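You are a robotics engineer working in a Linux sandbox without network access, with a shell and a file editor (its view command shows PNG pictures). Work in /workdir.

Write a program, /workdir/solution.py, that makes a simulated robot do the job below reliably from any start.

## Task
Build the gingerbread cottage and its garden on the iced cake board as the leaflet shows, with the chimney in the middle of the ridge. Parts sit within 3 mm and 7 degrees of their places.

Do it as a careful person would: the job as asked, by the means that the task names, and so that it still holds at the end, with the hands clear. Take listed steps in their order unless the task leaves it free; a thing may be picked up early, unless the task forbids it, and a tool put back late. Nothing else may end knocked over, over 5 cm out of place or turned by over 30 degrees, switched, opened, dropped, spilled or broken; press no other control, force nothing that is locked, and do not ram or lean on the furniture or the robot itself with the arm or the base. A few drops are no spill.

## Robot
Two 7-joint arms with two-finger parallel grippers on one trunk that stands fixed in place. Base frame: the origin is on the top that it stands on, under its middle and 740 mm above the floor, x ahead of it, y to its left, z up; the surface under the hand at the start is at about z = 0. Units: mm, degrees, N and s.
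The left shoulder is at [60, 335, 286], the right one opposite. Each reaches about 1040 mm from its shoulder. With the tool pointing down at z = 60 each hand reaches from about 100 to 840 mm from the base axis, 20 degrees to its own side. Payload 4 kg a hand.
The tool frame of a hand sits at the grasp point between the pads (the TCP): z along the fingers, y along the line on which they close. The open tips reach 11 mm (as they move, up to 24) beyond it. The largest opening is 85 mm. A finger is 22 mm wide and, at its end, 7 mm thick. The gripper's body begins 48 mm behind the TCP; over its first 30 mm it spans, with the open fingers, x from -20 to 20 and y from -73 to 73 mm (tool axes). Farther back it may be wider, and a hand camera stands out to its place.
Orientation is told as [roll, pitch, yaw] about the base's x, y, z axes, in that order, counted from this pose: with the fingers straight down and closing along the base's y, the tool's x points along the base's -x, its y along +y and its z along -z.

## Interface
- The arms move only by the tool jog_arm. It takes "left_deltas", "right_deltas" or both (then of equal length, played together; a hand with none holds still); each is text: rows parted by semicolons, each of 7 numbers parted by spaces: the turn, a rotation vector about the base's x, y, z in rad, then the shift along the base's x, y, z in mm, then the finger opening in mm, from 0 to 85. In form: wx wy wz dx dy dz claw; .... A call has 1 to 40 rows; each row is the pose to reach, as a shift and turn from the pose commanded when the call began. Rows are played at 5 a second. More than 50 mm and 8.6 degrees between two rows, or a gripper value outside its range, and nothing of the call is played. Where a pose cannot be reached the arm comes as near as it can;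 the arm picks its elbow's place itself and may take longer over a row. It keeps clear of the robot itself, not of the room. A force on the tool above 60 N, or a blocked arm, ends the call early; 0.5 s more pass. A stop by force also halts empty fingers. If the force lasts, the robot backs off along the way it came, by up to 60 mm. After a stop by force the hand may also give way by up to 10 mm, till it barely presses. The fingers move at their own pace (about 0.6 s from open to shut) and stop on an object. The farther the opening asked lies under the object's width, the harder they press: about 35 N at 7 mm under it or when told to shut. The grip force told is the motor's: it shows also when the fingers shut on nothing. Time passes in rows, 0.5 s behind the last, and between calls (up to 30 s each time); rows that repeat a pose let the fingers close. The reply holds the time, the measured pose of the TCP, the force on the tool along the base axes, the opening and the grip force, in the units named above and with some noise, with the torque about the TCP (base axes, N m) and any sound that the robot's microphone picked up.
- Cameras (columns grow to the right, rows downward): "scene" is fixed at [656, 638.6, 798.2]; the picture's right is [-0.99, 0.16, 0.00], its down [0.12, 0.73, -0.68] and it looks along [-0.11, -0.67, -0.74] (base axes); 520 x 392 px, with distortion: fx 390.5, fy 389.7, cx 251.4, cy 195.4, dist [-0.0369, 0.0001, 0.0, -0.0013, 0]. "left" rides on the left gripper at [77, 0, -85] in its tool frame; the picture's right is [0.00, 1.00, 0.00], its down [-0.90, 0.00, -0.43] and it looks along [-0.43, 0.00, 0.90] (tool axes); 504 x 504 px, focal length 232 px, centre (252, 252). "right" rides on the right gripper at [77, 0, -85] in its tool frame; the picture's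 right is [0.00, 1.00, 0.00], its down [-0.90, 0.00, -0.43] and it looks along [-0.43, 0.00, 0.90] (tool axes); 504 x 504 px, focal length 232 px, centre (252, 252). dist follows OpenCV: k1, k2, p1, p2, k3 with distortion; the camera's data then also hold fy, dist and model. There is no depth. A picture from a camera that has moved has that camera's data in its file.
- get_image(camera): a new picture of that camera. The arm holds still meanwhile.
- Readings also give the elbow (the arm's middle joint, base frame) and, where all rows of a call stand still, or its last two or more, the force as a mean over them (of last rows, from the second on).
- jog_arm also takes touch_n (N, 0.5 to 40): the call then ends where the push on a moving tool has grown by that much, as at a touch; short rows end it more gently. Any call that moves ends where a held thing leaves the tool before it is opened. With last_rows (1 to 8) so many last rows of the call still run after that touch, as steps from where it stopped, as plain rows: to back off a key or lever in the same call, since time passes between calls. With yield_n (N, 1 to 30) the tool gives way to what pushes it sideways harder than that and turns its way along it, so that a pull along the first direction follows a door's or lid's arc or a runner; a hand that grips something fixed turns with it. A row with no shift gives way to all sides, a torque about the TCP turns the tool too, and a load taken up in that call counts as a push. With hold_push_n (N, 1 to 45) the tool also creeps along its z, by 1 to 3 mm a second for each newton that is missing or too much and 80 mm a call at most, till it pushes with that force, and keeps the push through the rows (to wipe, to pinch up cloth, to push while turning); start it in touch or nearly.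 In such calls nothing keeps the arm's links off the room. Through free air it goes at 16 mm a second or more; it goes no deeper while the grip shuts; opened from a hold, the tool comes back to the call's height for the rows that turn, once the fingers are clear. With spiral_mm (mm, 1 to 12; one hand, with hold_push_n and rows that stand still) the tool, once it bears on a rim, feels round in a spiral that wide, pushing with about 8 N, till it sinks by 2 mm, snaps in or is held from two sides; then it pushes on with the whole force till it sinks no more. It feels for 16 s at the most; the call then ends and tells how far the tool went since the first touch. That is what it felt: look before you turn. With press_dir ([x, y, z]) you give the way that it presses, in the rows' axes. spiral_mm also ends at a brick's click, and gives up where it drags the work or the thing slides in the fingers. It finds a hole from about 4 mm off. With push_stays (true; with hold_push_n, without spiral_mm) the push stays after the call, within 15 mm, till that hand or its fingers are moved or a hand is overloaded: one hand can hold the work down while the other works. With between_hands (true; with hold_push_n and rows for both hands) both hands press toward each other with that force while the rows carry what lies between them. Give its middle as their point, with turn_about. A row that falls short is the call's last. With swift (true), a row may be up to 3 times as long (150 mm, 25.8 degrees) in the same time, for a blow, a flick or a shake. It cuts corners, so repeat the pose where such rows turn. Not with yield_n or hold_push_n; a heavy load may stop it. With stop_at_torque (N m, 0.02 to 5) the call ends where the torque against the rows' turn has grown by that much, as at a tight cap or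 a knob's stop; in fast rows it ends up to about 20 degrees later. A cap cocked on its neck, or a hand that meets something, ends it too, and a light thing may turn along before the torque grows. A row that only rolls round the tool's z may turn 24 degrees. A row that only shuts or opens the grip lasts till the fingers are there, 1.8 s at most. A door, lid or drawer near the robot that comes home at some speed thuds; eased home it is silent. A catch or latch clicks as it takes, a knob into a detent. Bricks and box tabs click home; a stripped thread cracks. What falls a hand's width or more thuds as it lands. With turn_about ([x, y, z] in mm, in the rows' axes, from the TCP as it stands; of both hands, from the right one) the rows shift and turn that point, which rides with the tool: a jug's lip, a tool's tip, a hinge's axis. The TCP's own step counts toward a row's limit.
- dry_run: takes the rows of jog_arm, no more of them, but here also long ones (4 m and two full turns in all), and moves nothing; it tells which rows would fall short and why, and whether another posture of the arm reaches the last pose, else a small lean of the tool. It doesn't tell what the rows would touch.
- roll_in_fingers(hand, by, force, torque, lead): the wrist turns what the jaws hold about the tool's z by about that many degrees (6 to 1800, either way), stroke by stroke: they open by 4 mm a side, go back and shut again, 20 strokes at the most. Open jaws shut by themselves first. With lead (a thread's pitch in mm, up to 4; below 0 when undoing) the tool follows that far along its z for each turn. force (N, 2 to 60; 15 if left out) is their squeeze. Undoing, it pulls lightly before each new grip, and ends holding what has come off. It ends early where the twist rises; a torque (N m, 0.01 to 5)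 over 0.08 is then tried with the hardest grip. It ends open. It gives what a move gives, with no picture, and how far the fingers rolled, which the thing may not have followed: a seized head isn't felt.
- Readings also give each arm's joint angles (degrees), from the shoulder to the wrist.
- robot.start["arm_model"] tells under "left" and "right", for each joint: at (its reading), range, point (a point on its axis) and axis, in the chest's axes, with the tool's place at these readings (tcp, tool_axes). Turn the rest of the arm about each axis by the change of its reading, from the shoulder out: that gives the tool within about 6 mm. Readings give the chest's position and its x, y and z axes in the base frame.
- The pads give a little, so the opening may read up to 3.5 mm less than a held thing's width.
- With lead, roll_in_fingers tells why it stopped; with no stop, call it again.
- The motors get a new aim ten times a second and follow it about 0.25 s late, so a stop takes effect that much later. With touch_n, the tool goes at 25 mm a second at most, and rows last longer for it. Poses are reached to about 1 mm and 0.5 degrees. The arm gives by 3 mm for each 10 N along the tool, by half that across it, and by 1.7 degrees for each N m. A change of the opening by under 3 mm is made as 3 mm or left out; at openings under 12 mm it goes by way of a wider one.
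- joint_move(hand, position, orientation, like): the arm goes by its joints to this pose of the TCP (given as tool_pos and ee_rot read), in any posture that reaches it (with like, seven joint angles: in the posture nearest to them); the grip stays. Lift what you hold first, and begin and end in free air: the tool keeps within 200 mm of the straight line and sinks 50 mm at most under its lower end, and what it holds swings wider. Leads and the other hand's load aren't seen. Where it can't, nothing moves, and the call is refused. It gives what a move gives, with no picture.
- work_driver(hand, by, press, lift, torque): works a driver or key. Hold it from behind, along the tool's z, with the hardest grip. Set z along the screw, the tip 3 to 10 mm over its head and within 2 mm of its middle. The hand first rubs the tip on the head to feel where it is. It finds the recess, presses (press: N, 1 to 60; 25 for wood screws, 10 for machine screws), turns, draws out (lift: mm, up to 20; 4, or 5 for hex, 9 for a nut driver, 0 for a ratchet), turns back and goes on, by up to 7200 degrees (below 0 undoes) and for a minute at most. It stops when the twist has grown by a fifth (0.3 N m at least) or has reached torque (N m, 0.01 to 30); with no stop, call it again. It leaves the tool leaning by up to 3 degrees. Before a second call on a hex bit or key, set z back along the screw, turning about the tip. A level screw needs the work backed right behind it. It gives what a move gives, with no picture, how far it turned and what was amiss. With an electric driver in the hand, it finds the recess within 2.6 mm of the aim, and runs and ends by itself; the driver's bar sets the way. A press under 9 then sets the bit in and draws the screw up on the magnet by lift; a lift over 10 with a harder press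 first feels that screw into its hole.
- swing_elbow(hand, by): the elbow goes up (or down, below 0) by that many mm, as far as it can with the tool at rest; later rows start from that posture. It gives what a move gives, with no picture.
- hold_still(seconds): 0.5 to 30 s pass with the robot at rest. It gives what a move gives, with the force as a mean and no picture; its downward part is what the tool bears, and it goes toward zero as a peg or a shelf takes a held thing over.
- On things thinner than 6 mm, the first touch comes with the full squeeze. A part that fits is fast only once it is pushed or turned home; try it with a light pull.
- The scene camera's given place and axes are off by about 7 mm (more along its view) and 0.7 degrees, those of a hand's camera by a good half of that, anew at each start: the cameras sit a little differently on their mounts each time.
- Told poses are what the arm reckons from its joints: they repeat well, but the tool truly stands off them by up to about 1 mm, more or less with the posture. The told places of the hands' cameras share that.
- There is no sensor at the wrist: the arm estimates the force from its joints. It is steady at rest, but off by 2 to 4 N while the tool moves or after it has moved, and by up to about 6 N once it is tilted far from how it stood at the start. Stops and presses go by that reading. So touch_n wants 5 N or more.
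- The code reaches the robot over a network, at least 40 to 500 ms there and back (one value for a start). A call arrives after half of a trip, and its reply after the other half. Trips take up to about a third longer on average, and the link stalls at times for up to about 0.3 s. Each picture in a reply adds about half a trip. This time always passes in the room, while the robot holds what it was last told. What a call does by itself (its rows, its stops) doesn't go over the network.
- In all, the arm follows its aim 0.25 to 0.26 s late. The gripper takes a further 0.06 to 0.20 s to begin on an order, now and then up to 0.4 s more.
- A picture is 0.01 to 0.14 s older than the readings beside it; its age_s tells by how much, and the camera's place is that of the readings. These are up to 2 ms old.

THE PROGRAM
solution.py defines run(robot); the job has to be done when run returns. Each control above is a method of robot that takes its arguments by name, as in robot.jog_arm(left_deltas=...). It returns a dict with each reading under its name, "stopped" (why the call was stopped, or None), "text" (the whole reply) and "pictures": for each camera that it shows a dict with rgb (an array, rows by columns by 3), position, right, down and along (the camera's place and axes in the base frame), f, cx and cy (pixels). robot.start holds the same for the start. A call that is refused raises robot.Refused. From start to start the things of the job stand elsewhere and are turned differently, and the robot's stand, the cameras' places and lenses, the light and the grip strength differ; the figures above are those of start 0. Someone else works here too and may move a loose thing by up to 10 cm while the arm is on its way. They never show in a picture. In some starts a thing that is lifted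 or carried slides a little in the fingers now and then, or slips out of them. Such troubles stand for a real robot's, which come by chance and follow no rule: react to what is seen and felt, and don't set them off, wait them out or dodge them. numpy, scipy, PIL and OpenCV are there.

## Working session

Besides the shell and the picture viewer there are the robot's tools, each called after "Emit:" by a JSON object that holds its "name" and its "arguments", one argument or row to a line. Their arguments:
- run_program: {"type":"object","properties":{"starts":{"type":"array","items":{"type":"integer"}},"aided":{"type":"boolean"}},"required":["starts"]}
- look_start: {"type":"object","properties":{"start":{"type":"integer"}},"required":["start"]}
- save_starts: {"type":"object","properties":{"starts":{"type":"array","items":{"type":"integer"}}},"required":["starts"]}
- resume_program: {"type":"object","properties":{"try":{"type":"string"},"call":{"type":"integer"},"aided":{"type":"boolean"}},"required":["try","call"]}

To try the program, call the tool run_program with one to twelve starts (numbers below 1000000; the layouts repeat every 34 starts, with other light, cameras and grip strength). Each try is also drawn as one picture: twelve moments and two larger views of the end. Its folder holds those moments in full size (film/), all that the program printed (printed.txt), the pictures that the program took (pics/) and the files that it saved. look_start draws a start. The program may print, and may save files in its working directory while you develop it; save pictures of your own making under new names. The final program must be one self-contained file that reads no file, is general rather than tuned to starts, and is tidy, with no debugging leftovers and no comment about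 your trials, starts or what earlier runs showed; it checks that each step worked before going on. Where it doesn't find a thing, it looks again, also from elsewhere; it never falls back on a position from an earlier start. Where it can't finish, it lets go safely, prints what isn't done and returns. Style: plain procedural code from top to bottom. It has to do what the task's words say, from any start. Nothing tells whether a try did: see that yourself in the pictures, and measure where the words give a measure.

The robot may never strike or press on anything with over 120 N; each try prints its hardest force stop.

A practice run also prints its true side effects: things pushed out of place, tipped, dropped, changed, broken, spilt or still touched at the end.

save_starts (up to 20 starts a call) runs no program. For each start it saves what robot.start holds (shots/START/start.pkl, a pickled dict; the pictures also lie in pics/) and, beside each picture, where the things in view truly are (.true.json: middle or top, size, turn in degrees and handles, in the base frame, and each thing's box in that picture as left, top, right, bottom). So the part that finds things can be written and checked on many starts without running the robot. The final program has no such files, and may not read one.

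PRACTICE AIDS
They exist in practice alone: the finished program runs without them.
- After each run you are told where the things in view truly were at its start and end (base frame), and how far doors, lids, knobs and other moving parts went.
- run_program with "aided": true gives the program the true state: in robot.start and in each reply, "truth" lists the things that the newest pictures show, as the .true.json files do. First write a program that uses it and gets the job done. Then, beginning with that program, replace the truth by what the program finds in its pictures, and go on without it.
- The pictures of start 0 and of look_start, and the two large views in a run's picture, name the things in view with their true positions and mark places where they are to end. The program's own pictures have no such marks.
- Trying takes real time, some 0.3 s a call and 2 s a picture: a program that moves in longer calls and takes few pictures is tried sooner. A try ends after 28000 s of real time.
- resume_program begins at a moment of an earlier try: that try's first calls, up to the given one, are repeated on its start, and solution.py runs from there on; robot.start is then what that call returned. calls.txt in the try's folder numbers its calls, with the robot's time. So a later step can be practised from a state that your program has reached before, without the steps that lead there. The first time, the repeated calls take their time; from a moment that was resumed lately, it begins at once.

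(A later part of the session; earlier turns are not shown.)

```bash
cd /workdir && cat src/a_geometry.py src/b_model.py src/d_motion.py
```

```text
import cv2
import numpy as np
from scipy.optimize import least_squares
from scipy.spatial.transform import Rotation

X, Y, Z = np.eye(3)
inv = np.linalg.inv
norm = np.linalg.norm


# ---------------------------------------------------------------- poses (4 x 4, mm and degrees)

def shift(x=0.0, y=0.0, z=0.0):
    pose = np.eye(4)
    pose[:3, 3] = x, y, z
    return pose


def turn(axis, degrees):
    pose = np.eye(4)
    pose[:3, :3] = Rotation.from_rotvec(np.radians(degrees) * np.asarray(axis, float)).as_matrix()
    return pose


def twist(six):
    """The pose for three shifts and a rotation vector in degrees."""
    return shift(*six[:3]) @ turn(six[3:], 1.0)


def untwist(pose):
    return np.r_[pose[:3, 3], np.degrees(Rotation.from_matrix(pose[:3, :3]).as_rotvec())]


def apply(pose, points):
    return np.asarray(points, float) @ pose[:3, :3].T + pose[:3, 3]


def heading(pose):
    return np.degrees(np.arctan2(pose[1, 0], pose[0, 0]))


def apart(a, b):
    """Distance and angle between two poses."""
    six = untwist(inv(a) @ b)
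    return norm(six[:3]), norm(six[3:])


# ---------------------------------------------------------------- the kit
# A body is a pose and a list of prisms. A prism is an outline in x and z, with a thickness along y.
# A part's origin is the middle of its foot. On the board, x runs along the fences and the path leads to -y.
# In the rack, x leads from the gables to the fences.

THICK = 7.0
MAT_TOP = 9.0
BOARD_TOP = 23.0
HOUSE = shift(0, 45)
FLAT = turn(X, -90)
QUARTER = turn(Z, 90)
HALF = turn(Z, 180)


def prism(outline, thick, colour, at=np.eye(4)):
    outline = np.array(outline, float)
    near, far = (np.insert(outline, 1, y, axis=1) for y in (-thick / 2, thick / 2))
    starts = np.vstack([near, far, near])
    ends = np.vstack([np.roll(near, -1, 0), np.roll(far, -1, 0), far])
    dots = np.vstack([np.linspace(a, b, int(min(norm(b - a) / 6, 25)) + 1, False) for a, b in zip(starts, ends)])
    return dict(outline=outline, half=thick / 2, colour=colour, at=at, low=near.min(0), high=far.max(0),
                starts=apply(at, starts), ends=apply(at, ends), dots=apply(at, dots))


def block(size, colour, at=np.eye(4)):
    x, z = size[0] / 2, size[2] / 2
    return prism([(-x, -z), (x, -z), (x, z), (-x, z)], size[1], colour, at)


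def mirrored(right_half):
    return right_half + [(-x, z) for x, z in reversed(right_half) if x != 0]


def disc(radius):
    return [(radius * np.cos(a), radius * np.sin(a)) for a in np.radians(np.arange(0, 360, 22.5))]


def sunflower(middle):
    petals = [(r * np.sin(a), middle - r * np.cos(a))
              for a, r in zip(np.radians(np.arange(30, 181, 15)), [18.3, 15.2] * 6)]
    return mirrored([(15, 0), (15, 12), (5, 19), (5, middle - 15)] + [(round(x, 2), z) for x, z in petals])


def ribs(at, spans, colour, height):
    """Ribs along both faces of a part, over the given spans."""
    return [block((b - a, 5, height), colour, at @ shift((a + b) / 2, side * 6.7, height / 2))
            for a, b in spans for side in (-1, 1)]


def socket(at, foot, spans):
    """The piped ribs round a part's foot."""
    ends = [block((5, 14, 6), 'green', at @ shift(side * (foot / 2 + 3.25), 0, 3)) for side in (-1, 1)]
    return ribs(at, spans, 'green', 6) + ends


GABLE = mirrored([(33.6, 0), (35.6, 4), (35.6, 30), (44.4, 30), (44.4, 4), (46.4, 0), (61, 0), (61, 53),
                  (66, 58), (61, 63), (56, 58), (0, 114)])

# For each kind: its outline, the length of its foot, how high the fingertips take it, and its places in the rack.
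KINDS = {
    'wall': (mirrored([(60, 0), (60, 58), (50.4, 58), (48.4, 54), (48.4, 29), (39.6, 29), (39.6, 54), (37.6, 58)]),
             120, 36, [(130, -245), (130, 245)]),
    'door gable': (GABLE, 122, 86, [(0, -245)]),
    'window gable': (GABLE, 122, 86, [(0, 245)]),
    'roof slab': (mirrored([(39.4, 0), (39.4, 9), (48.6, 9), (48.6, 0), (62, 0), (62, 88)]),
                  124, 70, [(65, -245), (65, 245)]),
    'lower tree half': (mirrored([(29, 0), (29, 10), (9.5, 66), (6.4, 66), (4.4, 62), (4.4, 33)]), 58, 42, [(195, 215)]),
    'upper tree half': (mirrored([(4.4, 34), (4.4, 4), (6.4, 0), (29, 0), (29, 10), (3, 86)]), 58, 69, [(195, 310)]),
    'tall sunflower': (sunflower(75), 30, 70, [(195, -345)]),
    'short sunflower': (sunflower(46), 30, 41, [(195, -275), (195, -205)]),
    'cat': (mirrored([(15, 0), (16.7, 10), (14, 24), (9.3, 31.5), (13, 37.5), (13, 53), (6, 47)]), 33, 29, [(260, -320)]),
    'fence': (mirrored([(40, 0), (40, 25), (32, 32), (24, 25), (16, 32), (8, 25), (0, 32)]),
              80, 14, [(260, -225), (260, 225)]),
}
CHIMNEY = [prism(mirrored([(0, 12.5), (12.5, 0), (15, 0), (15, 36)]), 22, 'brown'), block((31.5, 23.5, 4), 'snow', shift(z=38))]


def on_roof(side, lean=45.0):
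    """A slab with its notches on the pegs of one side, leaning from the upright towards the ridge."""
    pegs = HOUSE @ turn(Z, side * 90) @ shift(0, -56, 58) @ turn(X, -45)
    return pegs @ shift(z=THICK * np.sin(np.radians(45 - lean))) @ turn(X, 45 - lean) @ shift(0, -THICK / 2, -9)


# The leaflet's steps in their order: what goes where on the board.
STEPS = [
    ('wall', HOUSE @ shift(-40) @ QUARTER), ('wall', HOUSE @ shift(40) @ QUARTER),
    ('door gable', HOUSE @ shift(0, -44)), ('window gable', HOUSE @ shift(0, 44)),
    ('roof slab', on_roof(-1)), ('roof slab', on_roof(1)),
    ('chimney', HOUSE @ shift(z=111.4)),
    ('lower tree half', shift(108, 60)), ('upper tree half', shift(108, 60) @ QUARTER),
    ('tall sunflower', shift(-112, 80)), ('short sunflower', shift(-112, 0)), ('short sunflower', shift(112, -30)),
    ('cat', shift(-48, -50)),
    ('fence', shift(-85, -98)), ('fence', shift(85, -98)),
]


def board_prisms():
    prisms = [block((300, 240, 14), 'icing', shift(z=-7))]
    prisms += [prism(disc(7.8), 0.1, 'red', shift(0, y) @ FLAT) for y in (-35, -57, -79, -101)]
    for kind, place in STEPS:
        if kind == 'wall':
            prisms += socket(place, 120, [(-32, 32)])
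        elif kind == 'lower tree half':
            prisms += socket(place, 58, [(-29, -8), (8, 29)])
        elif kind in ('tall sunflower', 'short sunflower', 'cat', 'fence'):
            foot = KINDS[kind][1]
            prisms += socket(place, foot, [(-foot / 2, foot / 2)])
    return prisms


def rack_and_parts():
    """The grey mat with its rails, the table and the leaflet, and the flat parts as they stand between the rails."""
    prisms = [block((350, 860, MAT_TOP), 'mat', shift(135, 0, -MAT_TOP / 2)),
              block((900, 1500, 30), 'wood', shift(-105, 0, -MAT_TOP - 15)),
              block((200, 470, 1), 'paper', shift(-195, 0, -MAT_TOP)),
              prism([(-115, 65), (-225, 265), (-300, 265), (-300, 65)], 700, 'paper')]
    parts = []
    for kind, (outline, foot, _, places) in KINDS.items():
        for x, y in places:
            home = shift(x, y) @ QUARTER
            prisms += ribs(home, [(-foot / 2, foot / 2)], 'rail', 8)
            parts.append(dict(kind=kind, home=home, pose=home, prisms=[prism(outline, THICK, 'brown')], on='rack', misses=0))
    return dict(pose=np.eye(4), prisms=prisms), parts


def gripper_prisms(opening):
    """The hand and its camera in the tool's frame."""
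    y, tip = opening / 2, 23.5 - 12.5 * (opening / 85) ** 3
    finger = [(y, tip), (y + 7.5, tip), (y + 15, tip - 20), (y + 19, tip - 38), (y, tip - 38)]
    links = [(y, tip - 38), (y + 21, tip - 38), (y + 30, tip - 52), (max(66, y + 30), -62), (66, -78), (0, -78), (0, -48)]
    prisms = [prism(outline, thick, 'dark', turn(Z, angle))
              for outline, thick in ((finger, 23), (links, 40)) for angle in (-90, 90)]
    return prisms + [prism(disc(45), 270, 'dark', shift(z=-213) @ FLAT), block((60, 60, 40), 'lens', shift(75, 0, -95))]


def dots_of(bodies):
    return np.vstack([apply(body['pose'], solid['dots']) for body in bodies for solid in body['prisms']])


def move(bodies, change):
    for body in bodies:
        body['pose'] = change @ body['pose']


def inside(outline, points):
    a, b = outline, np.roll(outline, -1, 0)
    x, z = points[:, :1], points[:, 1:]
    crossing = a[:, 0] + (z - a[:, 1]) * (b[:, 0] - a[:, 0]) / (b[:, 1] - a[:, 1] + 1e-12)
    return (((a[:, 1] > z) != (b[:, 1] > z)) & (x < crossing)).sum(1) % 2 == 1


def distance(bodies, points, least):
    """How near the points come to the bodies, if nearer than least."""
    for body in bodies:
        for solid in body['prisms']:
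            pose = body['pose'] @ solid['at']
            local = (points - pose[:3, 3]) @ pose[:3, :3]
            local = local[((local > solid['low'] - least) & (local < solid['high'] + least)).all(1)]
            if len(local):
                side = np.roll(solid['outline'], -1, 0) - solid['outline']
                offset = local[:, None, ::2] - solid['outline']
                share = np.clip((offset * side).sum(2) / (side ** 2).sum(1), 0, 1)
                flat = norm(offset - share[..., None] * side, axis=2).min(1) * ~inside(solid['outline'], local[:, ::2])
                least = min(least, np.hypot(flat, np.maximum(abs(local[:, 1]) - solid['half'], 0)).min())
    return least


def clearance(movers, poses, obstacles, enough):
    """How near bodies that are given in the tool's frame come to the obstacles at these poses of the tool."""
    own, foreign = dots_of(movers), dots_of(obstacles)
    for pose in poses:
        enough = distance(obstacles, apply(pose, own), enough)
        enough = distance(movers, apply(inv(pose), foreign[norm(foreign - pose[:3, 3], axis=1) < 380]), enough)
        if enough == 0:
            break
    return enough


# ---------------------------------------------------------------- moving

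HANDS = {'left': 1, 'right': -1}
DOWN = np.diag([-1.0, 1.0, -1.0, 1.0])
UPPER_ARM, FOREARM, WRIST = 421.0, 314.0, 309.5
LOWEST, HIGHEST = (-150, 2, -150, 18, -150, 12, -172), (150, 115, 150, 145, 150, 117, 172)
SWINGS = np.arange(-30, 51, 10.0)


def tool_pose(reply, hand):
    pose = shift(*reply[hand + '_tool_pos'])
    pose[:3, :3] = Rotation.from_euler('xyz', reply[hand + '_ee_rot'], degrees=True).as_matrix()
    return pose @ DOWN


def postures(job, hand, tool):
    """For each swing of the elbow: the joint angles at this pose of the tool, and the room that they leave, in degrees.

    The room also shrinks where the elbow or the wrist comes down beyond the table's ends."""
    side, shoulder, wrist = HANDS[hand], job['shoulder'][hand], tool[:3, 3] - WRIST * tool[:3, 2]
    span = norm(wrist - shoulder)
    ahead = (wrist - shoulder) / span
    along = np.clip((span ** 2 + UPPER_ARM ** 2 - FOREARM ** 2) / (2 * span), 0, UPPER_ARM - 0.1)
    outward = np.cross(Z, ahead) / norm(np.cross(Z, ahead))
    bulge = np.outer(np.cos(np.radians(SWINGS)), np.cross(ahead, outward)) + np.outer(np.sin(np.radians(SWINGS)), side * outward)
    elbow = shoulder + along * ahead + np.sqrt(UPPER_ARM ** 2 - along ** 2) * bulge
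    links = np.stack(np.broadcast_arrays(Z, elbow - shoulder, wrist - elbow, tool[:3, 2]), 1)
    links = links / norm(links, axis=2, keepdims=True)
    hinges = np.cross(links[:, :-1], links[:, 1:])
    axes = np.stack(np.broadcast_arrays(Y, *hinges.swapaxes(0, 1), -tool[:3, 1]), 1)
    joints = np.zeros((len(SWINGS), 7))
    joints[:, ::2] = np.arctan2((np.cross(axes[:, :-1], axes[:, 1:]) * links).sum(2), (axes[:, :-1] * axes[:, 1:]).sum(2))
    joints[:, 1::2] = np.arctan2(norm(hinges, axis=2), (links[:, :-1] * links[:, 1:]).sum(2))
    joints = np.degrees(joints) * (-side, 1, side, 1, side, 1, side)
    room = (np.minimum(joints - LOWEST, HIGHEST - joints) * (0.5, 1, 0.5, 1, 0.5, 1, 0.5)).min(1)
    for _, sideways, height in (apply(inv(job['rack']['pose']), joint).T for joint in (elbow, wrist)):
        room = np.minimum(room, np.maximum(570 - abs(sideways), height - 470) / 4)
    return joints, room


def best_swing(job, hand, tool):
    return np.argmax(np.minimum(postures(job, hand, tool)[1], 25) - 0.15 * abs(SWINGS - 10))


def room_at(job, hand, tool):
    return (postures(job, hand, tool)[1] - 0.15 * abs(SWINGS - 10)).max()


def line(a, b, spin=0.0, pace=35.0):
    """Poses from a to b that start and end softly and turn about the vertical by about spin."""
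    x, y, z, w = Rotation.from_matrix(b[:3, :3] @ a[:3, :3].T).as_quat()
    spin += (2 * np.degrees(np.arctan2(z, w)) - spin + 180) % 360 - 180
    rest = untwist(turn(Z, -spin) @ b @ inv(a))[3:]
    rows = int(max(norm(b[:3, 3] - a[:3, 3]) / pace, (abs(spin) + norm(rest)) / 6.5)) + 2
    poses = []
    for share in np.arange(1, rows + 1) / rows:
        share -= 0.28 * np.sin(2 * np.pi * share) / (2 * np.pi)
        pose = turn(Z, spin * share) @ turn(rest, share) @ a
        pose[:3, 3] = a[:3, 3] + share * (b[:3, 3] - a[:3, 3])
        poses.append(pose)
    return poses


def play(job, hand, poses, opening=None, **options):
    """Sends the hand through the poses and tells whether it got to the end of them."""
    arm = job[hand]
    arm['opening'] = opening or arm['opening']
    for first in range(0, len(poses), 40):
        rows = [np.r_[np.radians(untwist(pose @ inv(arm['aim']))[3:]), pose[:3, 3] - arm['aim'][:3, 3], arm['opening']]
                for pose in poses[first:first + 40]]
        text = '; '.join(' '.join('%.5f' % value for value in row) for row in rows)
        job['reply'] = job['robot'].jog_arm(**{hand + '_deltas': text}, **options)
        arm['aim'], tool = poses[first:first + 40][-1], tool_pose(job['reply'], hand)
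        if job['reply']['stopped'] or max(apart(tool, arm['aim'])) > 4:
            arm['aim'] = tool
            return False
    return True


def glide(job, hand, target, pace=20.0, **options):
    return play(job, hand, line(job[hand]['aim'], target, pace=pace) + [target], **options)


def set_fingers(job, hand, opening):
    play(job, hand, [job[hand]['aim']] * 2, opening)


def held_by(job, hand):
    return [part for part in job['parts'] if part['on'] == hand]


def carried(job, hand):
    """The hand and what it holds, in the tool's frame."""
    bodies = [dict(pose=np.eye(4), prisms=gripper_prisms(job[hand]['opening']))]
    return bodies + [dict(pose=part['held'], prisms=part['prisms']) for part in held_by(job, hand)]


def scenery(job, *without):
    """All that stands still, but for the given bodies."""
    bodies = [job['rack'], job['board']] + [part for part in job['parts'] if part['on'] in ('rack', 'board', 'table')]
    return [body for body in bodies if not any(body is other for other in without)]


def route(job, hand, start, target, spin=0.0):
    """The lowest way up, across and down that keeps well clear of everything, the loose chimney too."""
    if norm(start[:2, 3] - target[:2, 3]) < 6 and apart(start, target)[1] < 6:
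        return line(start, target) + [target]
    movers, obstacles = carried(job, hand), scenery(job)
    lows = [apply(tool, dots_of(movers))[:, 2].min() for tool in (start, target)]
    for level in range(66, 320, 14):
        a, b = (shift(z=max(level - low, 0)) @ tool for tool, low in zip((start, target), lows))
        across = line(a, b, spin)
        if clearance(movers, [a] + across, obstacles, 22) > 20:
            break
    return line(start, a) + across + line(b, target) + [target]


def hub(job, hand, tool, swing):
    """A pose high over the table and within easy reach, to which the tool gets from here without turning."""
    lift = max(240 - apply(tool, dots_of(carried(job, hand)))[:, 2].min(), 0)
    outward = (tool[:3, 3] - WRIST * tool[:3, 2] - job['shoulder'][hand]) * (1, 1, 0)
    hubs = {step: shift(*step * outward / norm(outward) + lift * Z) @ tool for step in range(-240, 181, 30)}
    return hubs[max(hubs, key=lambda step: min(postures(job, hand, hubs[step])[1][swing], 18) - abs(step) / 40)]


def swing_to(job, hand, tool, swing):
    """Goes by the joints to a pose high over the table, with the elbow swung as given."""
    job['reply'] = job['robot'].joint_move(
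        hand=hand, position=tool[:3, 3].tolist(), like=postures(job, hand, tool)[0][swing].tolist(),
        orientation=Rotation.from_matrix((tool @ DOWN)[:3, :3]).as_euler('xyz', degrees=True).tolist())
    job[hand]['aim'] = tool_pose(job['reply'], hand) if job['reply']['stopped'] else tool
    return not job['reply']['stopped']


def travel(job, hand, target):
    """Takes the hand to the target over the top of things: straight if the joints can follow, or else by way of two hubs."""
    park(job, other_than(hand))
    job[hand]['parked'] = False
    start, angles = job[hand]['aim'], job['reply'][hand + '_joint angles']
    swing = abs(postures(job, hand, start)[0] - angles).sum(1).argmin()
    way = route(job, hand, start, target, HANDS[hand] * (angles[6] - postures(job, hand, target)[0][swing, 6]))
    joints, rooms = (np.array(values)[:, swing] for values in zip(*[postures(job, hand, pose) for pose in way]))
    smooth = abs(np.diff(joints, axis=0, prepend=[angles])).max() < 30 and rooms.min() > min(rooms[0], rooms[-1], 10) - 3
    wanted = best_swing(job, hand, target)
    if smooth and rooms[-1] > min(room_at(job, hand, target), 12) - 6 and abs(swing - wanted) < 4:
        return play(job, hand, way)
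    play(job, hand, route(job, hand, start, hub(job, hand, start, swing)))
    return swing_to(job, hand, hub(job, hand, target, wanted), wanted) and play(job, hand, route(job, hand, job[hand]['aim'], target))


def other_than(hand):
    return 'right' if hand == 'left' else 'left'


def rest_pose(hand):
    return shift(430, 500 * HANDS[hand], 280) @ turn(Z, 90 * HANDS[hand]) @ DOWN


def park(job, hand):
    """Takes the hand out of the other one's way."""
    if not job[hand]['parked']:
        start, rest = job[hand]['aim'], rest_pose(hand)
        swing = abs(postures(job, hand, start)[0] - job['reply'][hand + '_joint angles']).sum(1).argmin()
        play(job, hand, route(job, hand, start, hub(job, hand, start, swing)))
        job[hand]['parked'] = swing_to(job, hand, rest, best_swing(job, hand, rest))
```

```bash
cd /workdir && cat src/c_vision.py src/e_find.py
```

```text
# ---------------------------------------------------------------- seeing

# Hues as (red - green, green - blue, blue). An edge is sought along the difference of its two sides' hues,
# or, where they are alike, as a step in the shading.
HUES = {'brown': (70, 45, 0), 'green': (-65, 75, 0), 'red': (130, 0, 0), 'wood': (40, 62, 0),
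        'rail': (38, 40, 0), 'icing': (0, 0, 0), 'mat': (0, 0, 0), 'snow': (0, 0, 110)}
OUTLINED = ('brown', 'green', 'red', 'snow', 'rail')


def view_of(picture, correction=np.eye(4)):
    """A picture with its camera's pose, and its colours split into hues and shading."""
    pose = shift(*picture['position'])
    pose[:3, :3] = Rotation.from_matrix(np.array([picture[k] for k in ('right', 'down', 'along')]).T).as_matrix()
    red, green, blue = np.moveaxis(picture['rgb'].astype(np.float32), 2, 0)
    return dict(told=pose, pose=pose @ correction, rgb=picture['rgb'], hands=[],
                hues=np.dstack([red - green, green - blue, blue, 2 * np.log(red + 20)]),
                focal=np.array([picture['f'], picture.get('fy', picture['f'])]),
                centre=np.array([picture['cx'], picture['cy']]), bulge=picture.get('dist', [0.0])[0])


def project(view, points):
    local = apply(inv(view['pose']), points)
    flat = local[..., :2] / np.maximum(local[..., 2:], 1.0)
    spread = np.minimum((flat ** 2).sum(-1, keepdims=True), 2.0)
    return flat * (1 + view['bulge'] * spread) * view['focal'] + view['centre'], local[..., 2]


def rays(view, pixels):
    flat = (np.asarray(pixels, float) - view['centre']) / view['focal']
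    flat = flat / (1 + view['bulge'] * (flat ** 2).sum(-1, keepdims=True))
    return np.c_[flat, np.ones(len(flat))] @ view['pose'][:3, :3].T


def within(view, pixels, margin=2):
    rows, columns = view['rgb'].shape[:2]
    return ((pixels > margin) & (pixels < (columns - 1 - margin, rows - 1 - margin))).all(-1)


def sample(image, pixels):
    flat = pixels.reshape(-1, 2).astype(np.float32)
    padded = np.pad(flat, ((0, -len(flat) % 500 + 500), (0, 0))).reshape(-1, 500, 2)
    values = cv2.remap(image, padded, None, cv2.INTER_LINEAR, borderMode=cv2.BORDER_REPLICATE)
    return values.reshape(padded.size // 2, -1)[:len(flat)].reshape(pixels.shape[:-1] + image.shape[2:])


def cast(bodies, origin, directions):
    """For each ray the depth, the body's number and the colour of the first thing that it meets."""
    depth = np.full(len(directions), np.inf)
    owner = np.full(len(directions), -1)
    colour = np.full(len(directions), 'none', dtype='U5')
    units = directions / norm(directions, axis=1, keepdims=True)
    for number, body in enumerate(bodies):
        for solid in (solid for solid in body['prisms'] if solid['colour'] != 'lens'):
            pose = body['pose'] @ solid['at']
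            middle = apply(pose, (solid['low'] + solid['high']) / 2) - origin
            near = np.flatnonzero(middle @ middle - (units @ middle) ** 2 < norm(solid['high'] - solid['low']) ** 2 / 4)
            if not len(near):
                continue
            start = (origin - pose[:3, 3]) @ pose[:3, :3]
            way = directions[near] @ pose[:3, :3] + 1e-9
            first, second = (solid['low'] - start) / way, (solid['high'] - start) / way
            enter = np.maximum(np.minimum(first, second).max(1), 0)
            leave = np.maximum(first, second).min(1)
            keep = (enter < leave) & (enter < depth[near])
            near, way, enter, leave = near[keep], way[keep][:, ::2], enter[keep], leave[keep]
            corner = solid['outline'] - start[::2]
            side = np.roll(corner, -1, 0) - corner
            cross = way[:, :1] * side[:, 1] - way[:, 1:] * side[:, 0] + 1e-12
            reach = (corner[:, 0] * side[:, 1] - corner[:, 1] * side[:, 0]) / cross
            share = (corner[:, 0] * way[:, 1:] - corner[:, 1] * way[:, :1]) / cross
            valid = (share >= 0) & (share <= 1) & (reach > enter[:, None] - 1e-4) & (reach < leave[:, None] + 1e-4)
            hit = np.where(inside(corner, way * enter[:, None]), enter, np.where(valid, reach, np.inf).min(1))
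            better = hit < depth[near]
            depth[near[better]], owner[near[better]], colour[near[better]] = hit[better], number, solid['colour']
    return depth, owner, colour


def outline_points(view, bodies, others):
    """Points on the edges that the view shows of the bodies, with their normals and what changes across them."""
    solids = [(number, body['pose'], solid) for number, body in enumerate(bodies)
              for solid in body['prisms'] if solid['colour'] in OUTLINED]
    starts, ends = (np.vstack([apply(pose, solid[key]) for _, pose, solid in solids]) for key in ('starts', 'ends'))
    owners = np.concatenate([[number] * len(solid['starts']) for number, _, solid in solids])
    (a, deep_a), (b, deep_b) = project(view, starts), project(view, ends)
    length = norm(b - a, axis=1)
    counts = np.where((deep_a > 20) & (deep_b > 20) & (length > 1.5), 1.7 * np.sqrt(length) - 1, 0).astype(int)
    edge = np.repeat(np.arange(len(counts)), counts)
    share = (np.arange(len(edge)) - np.repeat(np.cumsum(counts) - counts, counts) + 1.0) / (counts[edge] + 1)
    points = starts[edge] + share[:, None] * (ends - starts)[edge]
    pixels, deep = project(view, points)
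    keep = within(view, pixels, 6)
    edge, points, pixels, deep = edge[keep], points[keep], pixels[keep], deep[keep]
    normals = (b - a)[edge][:, ::-1] * (1, -1) / length[edge, None]
    probes = pixels[:, None] + np.array([-2.0, -0.2, 0.2, 2.0])[:, None] * normals[:, None]
    found = cast(bodies + others + view['hands'], view['pose'][:3, 3], rays(view, probes.reshape(-1, 2)))
    depth, owner, colour = (value.reshape(-1, 4) for value in found)
    hue = np.array([HUES.get(name, (np.nan,) * 3) for name in colour.ravel()], float).reshape(-1, 4, 3)
    own = (owner[:, 1:3] == owners[edge, None]) & (abs(depth[:, 1:3] - deep[:, None]) < 3) & np.isin(colour[:, 1:3], OUTLINED)
    shown = own.any(1) & (depth[:, 1:3].min(1) > deep - 3)
    outward = np.where(own[:, :1], 1.0, -1.0)
    contrast = (hue[:, 1] - hue[:, 2]) * outward
    beside = abs(((hue[:, ::3] - hue[:, 1:3]) * contrast[:, None]).sum(2)).max(1)
    coloured = (norm(contrast, axis=1) > 34) & (beside < 0.3 * (contrast ** 2).sum(1))
    shaded = np.isin(colour, ('brown', 'rail')).all(1) & (len(bodies) == 1 and 'kind' in bodies[0])
    contrast = np.c_[contrast * coloured[:, None], ~coloured]
    keep = shown & (coloured | shaded)
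    return points[keep], (normals * outward)[keep], contrast[keep]


def steps_at(view, pixels, normals, contrast, width):
    """How much of the expected edge the picture shows within a width round each pixel."""
    inner, outer = (sample(view['hues'], pixels + side * width / 2 * normals) for side in (-1, 1))
    step = ((inner - outer) * contrast).sum(-1) / (contrast ** 2).sum(-1)
    return np.where(contrast[..., 3] > 0, abs(step), step)


def edge_offsets(view, pixels, normals, contrast, reach):
    """How far along each normal the picture shows the expected edge, and whether it shows one."""
    offsets = np.arange(-reach, reach + 0.01, 0.5)
    step = steps_at(view, pixels + offsets[:, None, None] * normals, normals, contrast, 1.5).T
    peak = (step[:, 1:-1] >= step[:, :-2]) & (step[:, 1:-1] > step[:, 2:])
    best = 1 + (peak * step[:, 1:-1] * np.exp(-0.5 * (offsets[1:-1] / reach) ** 2)).argmax(1)
    rows = np.arange(len(best))
    before, top, after = step[rows, best - 1], step[rows, best], step[rows, best + 1]
    fine = np.clip((after - before) / (4 * top - 2 * before - 2 * after + 1e-9), -0.5, 0.5)
    return offsets[best] + 0.5 * fine, peak[rows, best - 1] & (top > 0.14)


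def slopes(view, frame, points, normals):
    """How the points move along their normals, in pixels, with each of the frame's six motions."""
    local, pixels = apply(inv(frame), points), project(view, points)[0]
    return np.transpose([((project(view, apply(frame @ twist(step), local))[0] - pixels) * normals).sum(1) / 0.01
                         for step in 0.01 * np.eye(6)])


def fit(view, bodies, others, frame, slack, reaches=(4, 2.5, 2)):
    """The change of pose that lays the bodies' edges on the picture's, and the share of the outline that then matches.

    slack holds the expected errors along and about the frame's axes."""
    change, moved, slack = np.eye(4), np.zeros(7), np.r_[slack, 0.3]
    for reach in reaches:
        points, normals, contrast = outline_points(view, [dict(body, pose=change @ body['pose']) for body in bodies], others)
        if len(points) < 8:
            return np.eye(4), 0.0
        pixels, deep = project(view, points)
        coloured, blur = contrast[:, 3] == 0, np.hypot(0.7, 0.35 * view['focal'][0] / deep)
        misses, seen = edge_offsets(view, pixels, normals, contrast, reach)
        rows, misses = np.c_[slopes(view, change @ frame, points, normals), coloured] / blur[:, None], misses / blur
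        moved[6], step = 0.0, np.zeros(7)
        for width in np.geomspace(reach, max(reach / 4, 0.6), 6):
            weights = seen * np.where(coloured, 1.0, 0.6) / (1 + ((misses - rows @ step) / width) ** 2) ** 2
            step = np.linalg.solve((rows.T * weights) @ rows + np.diag(slack ** -2.0), (rows.T * weights) @ misses - moved / slack ** 2)
        moved += step
        change = change @ frame @ twist(step[:6]) @ inv(frame)
    counted = np.where(coloured, 1.0, 0.2)
    return change, counted @ (seen & (abs(misses - rows @ step) < 1.1)) / counted.sum()


def scan(view, part, others, frame, span):
    """The slide and turn in the frame's xz plane that suit the picture best, and by how many edge points they do better."""
    points, normals, contrast = outline_points(view, [part], others)
    if len(points) < 8:
        return np.eye(4), 0.0
    local, line = apply(inv(frame), points), np.linspace(-span, span, 21)
    slides = np.stack(np.meshgrid(line, 0, line), -1).reshape(-1, 3)
    scores = []
    for angle in line:
        pixels = project(view, apply(frame, apply(turn(Y, angle), local) + slides[:, None]))[0]
        shown = np.clip(steps_at(view, pixels, normals, contrast, 2.5) / 0.3 - 0.3, 0, 1) @ np.where(contrast[:, 3] > 0, 0.6, 1.7)
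        scores.append(shown - np.hypot(norm(slides * (0.35, 0, 0.15), axis=1), 0.45 * angle))
    scores = np.array(scores)
    angle, slide = np.unravel_index(scores.argmax(), scores.shape)
    return frame @ shift(*slides[slide]) @ turn(Y, line[angle]) @ inv(frame), scores.max() - scores[10, len(slides) // 2]


def marks_of(bodies):
    """Points spread through the green and brown prisms, as the bodies stand."""
    marks = []
    for body in bodies:
        for solid in body['prisms']:
            if solid['colour'] in ('green', 'brown'):
                cells = [np.linspace(a, b, 2 * int((b - a) / 16 + 1) + 1)[1::2] for a, b in zip(solid['low'], solid['high'])]
                points = np.stack(np.meshgrid(*cells), -1).reshape(-1, 3)
                points = apply(body['pose'] @ solid['at'], points[inside(solid['outline'], points[:, ::2])])
                marks += [(solid['colour'], point) for point in points]
    return marks


def colour_mask(view, colour):
    red, green, blue = np.moveaxis(view['rgb'].astype(np.float32), 2, 0)
    warm, yellow = (red - green) / (red + green + blue + 30), (green - blue) / (red + green + blue + 30)
    if colour == 'green':
        return np.clip(np.minimum(-warm, yellow) / 0.08, 0, 1)
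    return np.clip(np.minimum(warm - 0.06, warm - 0.75 * yellow) / 0.05, 0, 1) * (yellow > 0.3 * warm)


def search(views, bodies, middle, spans, yaws, step):
    """The pose round a point at which the bodies, given about their origin, match the colours best."""
    marks = marks_of(bodies)
    border = int(max(norm(point[:2]) for _, point in marks) / step) + 2
    xs, ys = (mid + step * np.arange(-(span // step) - border, span // step + border + 1) for mid, span in zip(middle, spans))
    maps = {}
    for colour, level in {(colour, int(point[2] // 15)) for colour, point in marks}:
        grid = np.stack(np.meshgrid(xs, ys, [middle[2] + 15 * level + 6], indexing='ij'), -1)[:, :, 0]
        total, seen = 0.0, 0.0
        for view in views:
            pixels, deep = project(view, grid)
            shown = within(view, pixels) & (deep > 50)
            total, seen = total + shown * sample(colour_mask(view, colour), pixels), seen + shown
        evidence = (total / np.maximum(seen, 1)).astype(np.float32)
        maps[colour, level] = cv2.GaussianBlur(evidence, None, 4 / step) - cv2.GaussianBlur(evidence, None, 24 / step)
    best = (-np.inf, None)
    for yaw in yaws:
        offsets = np.rint(apply(turn(Z, yaw), [point for _, point in marks])[:, :2] / step).astype(int) + border
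        score = sum(maps[colour, int(point[2] // 15)][i:i + len(xs) - 2 * border, j:j + len(ys) - 2 * border]
                    for (colour, point), (i, j) in zip(marks, offsets)) / len(marks)
        i, j = np.unravel_index(score.argmax(), score.shape)
        if score[i, j] > best[0]:
            best = (score[i, j], shift(xs[i + border], ys[j + border], middle[2]) @ turn(Z, yaw))
    return best[1]


# ---------------------------------------------------------------- finding things

def look(job, camera):
    """A new view. The pose of the camera's hand, and of what it holds, is taken from it."""
    picture = job['robot'].get_image(camera=camera)['pictures'][camera]
    view = view_of(picture, job[camera]['correction'] if camera in HANDS else np.eye(4))
    if camera in HANDS:
        job[camera]['aim'] = view['told'] @ inv(job[camera]['mount'])
    for hand in HANDS:
        view['hands'].append(dict(pose=job[hand]['aim'], prisms=gripper_prisms(job['reply'][hand + '_finger_gap'] + 1)))
        for part in held_by(job, hand):
            part['pose'] = job[hand]['aim'] @ part['held']
    return view


def all_but(job, bodies):
    return [body for body in [job['rack'], job['board']] + job['parts'] if not any(body is other for other in bodies)]


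def group(job, base):
    """The board or the rack with the parts that stand in it."""
    return [job[base]] + [part for part in job['parts'] if part['on'] == base]


def level(job, base):
    """Takes out the small tilt and lift that fits leave in the board or the rack."""
    pose = job[base]['pose']
    flat = shift(pose[0, 3], pose[1, 3], BOARD_TOP if base == 'board' else MAT_TOP) @ turn(Z, heading(pose))
    move(group(job, base), flat @ inv(pose))


def seek(job, base, views, span=None):
    """The change of pose that brings the board or the rack to where its colours show, anywhere or within a span."""
    last = job[base]['pose']
    bodies = [dict(body, pose=inv(last) @ body['pose']) for body in group(job, base)]
    if span:
        yaws = heading(last) + np.arange(-span // 4, span // 4 + 1)
        return search(views, bodies, last[:3, 3], (span, span), yaws, 2) @ inv(last)
    return search(views, bodies, (475, 0, last[2, 3]), (325, 500), range(0, 360, 2), 4) @ inv(last)


def locate(job, base, view, slack=(3, 3, 0.8, 0.25, 0.25, 1)):
    """Fits the board or the rack to a hand's view, also if it has been moved, and tells whether it is there."""
    level(job, base)
    bodies = group(job, base)
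    others = all_but(job, bodies)
    change, match = fit(view, bodies, others, job[base]['pose'], slack, (5, 3, 2, 2))
    if match < 0.65:
        jump = seek(job, base, [view], 120)
        elsewhere = [dict(body, pose=jump @ body['pose']) for body in bodies]
        rest, better = fit(view, elsewhere, others, elsewhere[0]['pose'], slack, (7, 5, 3, 2, 2))
        if better > match + 0.1:
            change, match = rest @ jump, better
    if match > 0.47:
        move(bodies, change)
    return match > 0.47


def calibrate(job, hand):
    """Finds how the camera sits on the hand, from views of the board with the hand turned four ways."""
    side, loose, sightings = HANDS[hand], (6, 6, 4, 1, 1, 2), []
    for x, y, yaw in [(30, 80, 55), (-50, 70, 140), (0, 0, 220), (-20, 20, 295)] * 4:
        middle = job['board']['pose'][:2, 3]
        travel(job, hand, shift(middle[0] + x, middle[1] + side * y, 150) @ turn(Z, side * yaw) @ DOWN)
        view = look(job, hand)
        if not locate(job, 'board', view, loose):
            move(group(job, 'board'), seek(job, 'board', [view, look(job, 'scene')]))
            continue
        sightings = sightings[-3:] + [(view['told'], inv(view['pose']) @ job['board']['pose'], tool_pose(job['reply'], hand))]
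        level(job, 'board')

        def misses(values):
            board = job['board']['pose'] @ shift(*values[6:8]) @ turn(Z, values[8])
            errors = [untwist(inv(board) @ told @ twist(values[:6]) @ seen) * (1, 1, 1, 1.5, 1.5, 3) for told, seen, _ in sightings]
            return np.r_[np.ravel(errors), values[:6] * (0.08, 0.08, 0.08, 0.6, 0.6, 0.6)]

        best = least_squares(misses, np.zeros(9))
        if len(sightings) == 4 and abs(best.fun).max() < 1.8:
            job[hand]['correction'] = twist(best.x[:6])
            job[hand]['mount'][:3, 3] = np.mean([(inv(tool) @ told)[:3, 3] for told, _, tool in sightings], axis=0)
            move(group(job, 'board'), shift(*apply(job['board']['pose'], np.r_[best.x[6:8], 0]) - job['board']['pose'][:3, 3]))
            return
    raise RuntimeError('the cake board could not be seen steadily')


def middle_of(part):
    """The pose of a part's middle."""
    dots = dots_of([dict(part, pose=np.eye(4))])
    return part['pose'] @ shift(*(dots.min(0) + dots.max(0)) / 2)


def refit(job, part, view, frame, slack, span=10):
    """Fits one part by itself, also if it has slid in the frame's xz plane, and tells whether it is there."""
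    others = all_but(job, [part])
    change, match = fit(view, [part], others, frame, slack, (6, 4, 2.5, 2))
    jump, gain = scan(view, dict(part, pose=change @ part['pose']), others, change @ frame, span)
    if gain > 4:
        jump = jump @ change
        rest, better = fit(view, [dict(part, pose=jump @ part['pose'])], others, jump @ frame, np.maximum(slack, (1.5, 0, 1.5, 0, 1.5, 0)))
        if better > match - 0.05:
            change, match = rest @ jump, better
    if match > 0.45:
        move([part], change)
    return match > 0.45


def vantages(job, hand, part, tool):
    """Free places round a pose of the tool, in the order of how well the camera shows from them how the part stands."""
    arm, ranked = job[hand], []
    for x, y, z in np.stack(np.meshgrid((0, 45, -45), (40, -40, 80, -80), (0, 45)), -1).reshape(-1, 3):
        spot = shift(*apply(turn(Z, heading(tool)), (x, y, z))) @ tool
        if room_at(job, hand, spot) < 2 or clearance(carried(job, hand), [spot], scenery(job), 22) < 21:
            continue
        view = dict(arm['lens'], pose=spot @ arm['mount'] @ arm['correction'], hands=[dict(carried(job, hand)[0], pose=spot)])
        points, normals, contrast = outline_points(view, [part], all_but(job, [part]))
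        rows = slopes(view, middle_of(part), points, normals) * np.where(contrast[:, 3:] > 0, 0.3, 1.0)
        doubt = np.sqrt(np.diag(inv(rows.T @ rows + np.eye(6) / 9)))
        ranked.append((doubt @ (1.5, 1, 1, 0.5, 1, 0.7) + norm((x, y, z)) / 400, spot))
    return [spot for _, spot in sorted(ranked, key=lambda entry: entry[0])] or [shift(z=45) @ tool]


def beyond_mat(job, spot):
    return distance([dict(job['rack'], prisms=job['rack']['prisms'][:1])], np.array([[spot[0], spot[1], MAT_TOP / 2]]), 500)


def resting_poses(job, spot):
    """The poses in which the chimney can stand or lie with its middle over a spot."""
    floor = 0.0 if beyond_mat(job, spot) else MAT_TOP
    return [shift(spot[0], spot[1], floor + height) @ turn(Z, yaw) @ rest @ shift(z=-20)
            for rest, height, turns in ((np.eye(4), 20, 180), (turn(Y, 88.4), 15.6, 360), (turn(X, 88.4), 11.6, 360))
            for yaw in range(0, turns, 12)]


def spot_chimney(job, view, likeness=1.3):
    """Looks on the free table and mat for colours of the chimney and tells whether it is there."""
    chimney, eye = job['chimney'], view['pose'][:3, 3]
    others = all_but(job, [chimney])
    rows, columns = view['rgb'].shape[:2]
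    grid = np.stack(np.meshgrid(np.arange(1, columns, 3), np.arange(1, rows, 3)), -1)
    colours = cast(others + view['hands'], eye, rays(view, grid.reshape(-1, 2)))[2].reshape(grid.shape[:2])
    free = cv2.erode(np.isin(colours, ('wood', 'mat')).astype(np.uint8), np.ones((3, 3)))
    free = cv2.resize(free, (columns, rows), interpolation=cv2.INTER_NEAREST)
    blue = view['hues'][..., 2]
    grey = np.median(blue[1::3, 1::3][colours == 'mat']) if (colours == 'mat').any() else 110.0
    brown, snow = colour_mask(view, 'brown'), np.clip((blue / grey - 1.2) / 0.3, 0, 1)
    odd = cv2.morphologyEx(free * (np.maximum(brown, snow) > 0.5), cv2.MORPH_OPEN, np.ones((5, 5)))
    evidence = np.dstack([2 * brown - 1, np.where(free, 2 * snow - 1, -2 * brown)]).astype(np.float32)
    found = []
    for stats, pixel in list(zip(*cv2.connectedComponentsWithStats(odd)[2:]))[1:]:
        ray = rays(view, [pixel])[0]
        depth = (25 - eye[2]) / ray[2]
        scale, spot = view['focal'][0] / depth, eye + depth * ray
        if not 150 < stats[4] / scale ** 2 < 5000 or beyond_mat(job, spot) > 160:
            continue
        for slip in (20, 5):
            pose, share = overlay_best(view, evidence, resting_poses(job, spot), scale, slip)
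            spot = apply(pose, (0, 0, 20))
        if share > 0.45:
            change, match = fit(view, [dict(chimney, pose=pose)], others, shift(*spot), (3, 3, 1, 0.7, 0.7, 6), (4, 3, 2, 2))
            found += [(share + match, change @ pose)] if share + match > likeness else []
    if found:
        pose = max(found, key=lambda entry: entry[0])[1]
        chimney['pose'] = min((pose, pose @ HALF), key=lambda alike: apart(alike, chimney['pose'])[1])
    return bool(found)


def overlay_best(view, evidence, poses, scale, slip):
    """Of the chimney's poses, each shifted by up to slip, the one that covers its colours best, and how well."""
    spot, eye = apply(poses[0], (0, 0, 20)), view['pose'][:3, 3]
    half, margin = int(45 * scale), int(slip * scale) + 1
    middle = np.rint(project(view, spot)[0])
    window = cv2.merge([cv2.getRectSubPix(layer, (2 * (half + margin) + 1,) * 2, tuple(middle)) for layer in cv2.split(evidence)])
    pixels = middle + np.stack(np.meshgrid(*[np.arange(-half, half + 1)] * 2), -1)
    directions, best = rays(view, pixels.reshape(-1, 2)), (-np.inf, poses[0], 0.0)
    for pose in poses:
        colours = cast([dict(pose=pose, prisms=CHIMNEY)], eye, directions)[2].reshape(pixels.shape[:2])
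        pattern = np.dstack([colours == 'brown', colours == 'snow']).astype(np.float32)
        _, score, _, corner = cv2.minMaxLoc(cv2.matchTemplate(window, pattern, cv2.TM_CCORR))
        if score > best[0]:
            height = apply(pose, (0, 0, 20))[2] - eye[2]
            a, b = (ray * height / ray[2] for ray in rays(view, [middle, middle + corner - margin]))
            best = (score, shift(*(b - a)) @ pose, score / max(pattern.sum(), 1))
    return best[1:]


def examine(job, hand, part, spot):
    """Looks at a resting part from a spot and tells whether it is there."""
    travel(job, hand, spot)
    view = look(job, hand)
    if part['on'] == 'table':
        locate(job, 'rack', view)
        return spot_chimney(job, view)
    slack = (2, 1, 0.3, 1.5, 0.5, 0.7) if part['on'] == 'rack' else (1.5, 1, 1, 3, 1, 1)
    return locate(job, part['on'], view) and refit(job, part, view, part['pose'], slack)


def overhead(job, hand, point):
    """A pose of the tool at a point that the arm reaches with ease, with the camera towards the middle if it can be."""
    tools = [shift(*point) @ turn(Z, heading(job['rack']['pose']) + HANDS[hand] * yaw) @ DOWN for yaw in (90, 135, 180, 45)]
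    return next((tool for tool in tools if room_at(job, hand, tool) > 10), None)


def survey(job):
    """Looks over the table from one place after another, and closely at whatever may be the chimney."""
    chimney = job['chimney']
    for x, y in [(x, y) for x in (130, 230, 30) for y in (330, 140, 480, -330, -140, -480)]:
        hand = 'left' if y > 0 else 'right'
        tool = overhead(job, hand, apply(job['rack']['pose'], (x, y, 220)))
        if tool is None:
            continue
        travel(job, hand, tool)
        view = look(job, hand)
        locate(job, 'board', view)
        if locate(job, 'rack', view) and spot_chimney(job, view, 0.85):
            chimney['on'], tool = 'table', overhead(job, hand, middle_of(chimney)[:3, 3] + 90 * Z)
            if tool is not None and examine(job, hand, chimney, vantages(job, hand, chimney, tool)[0]):
                return
            chimney['on'] = 'lost'
    raise RuntimeError('the chimney could not be found')
```

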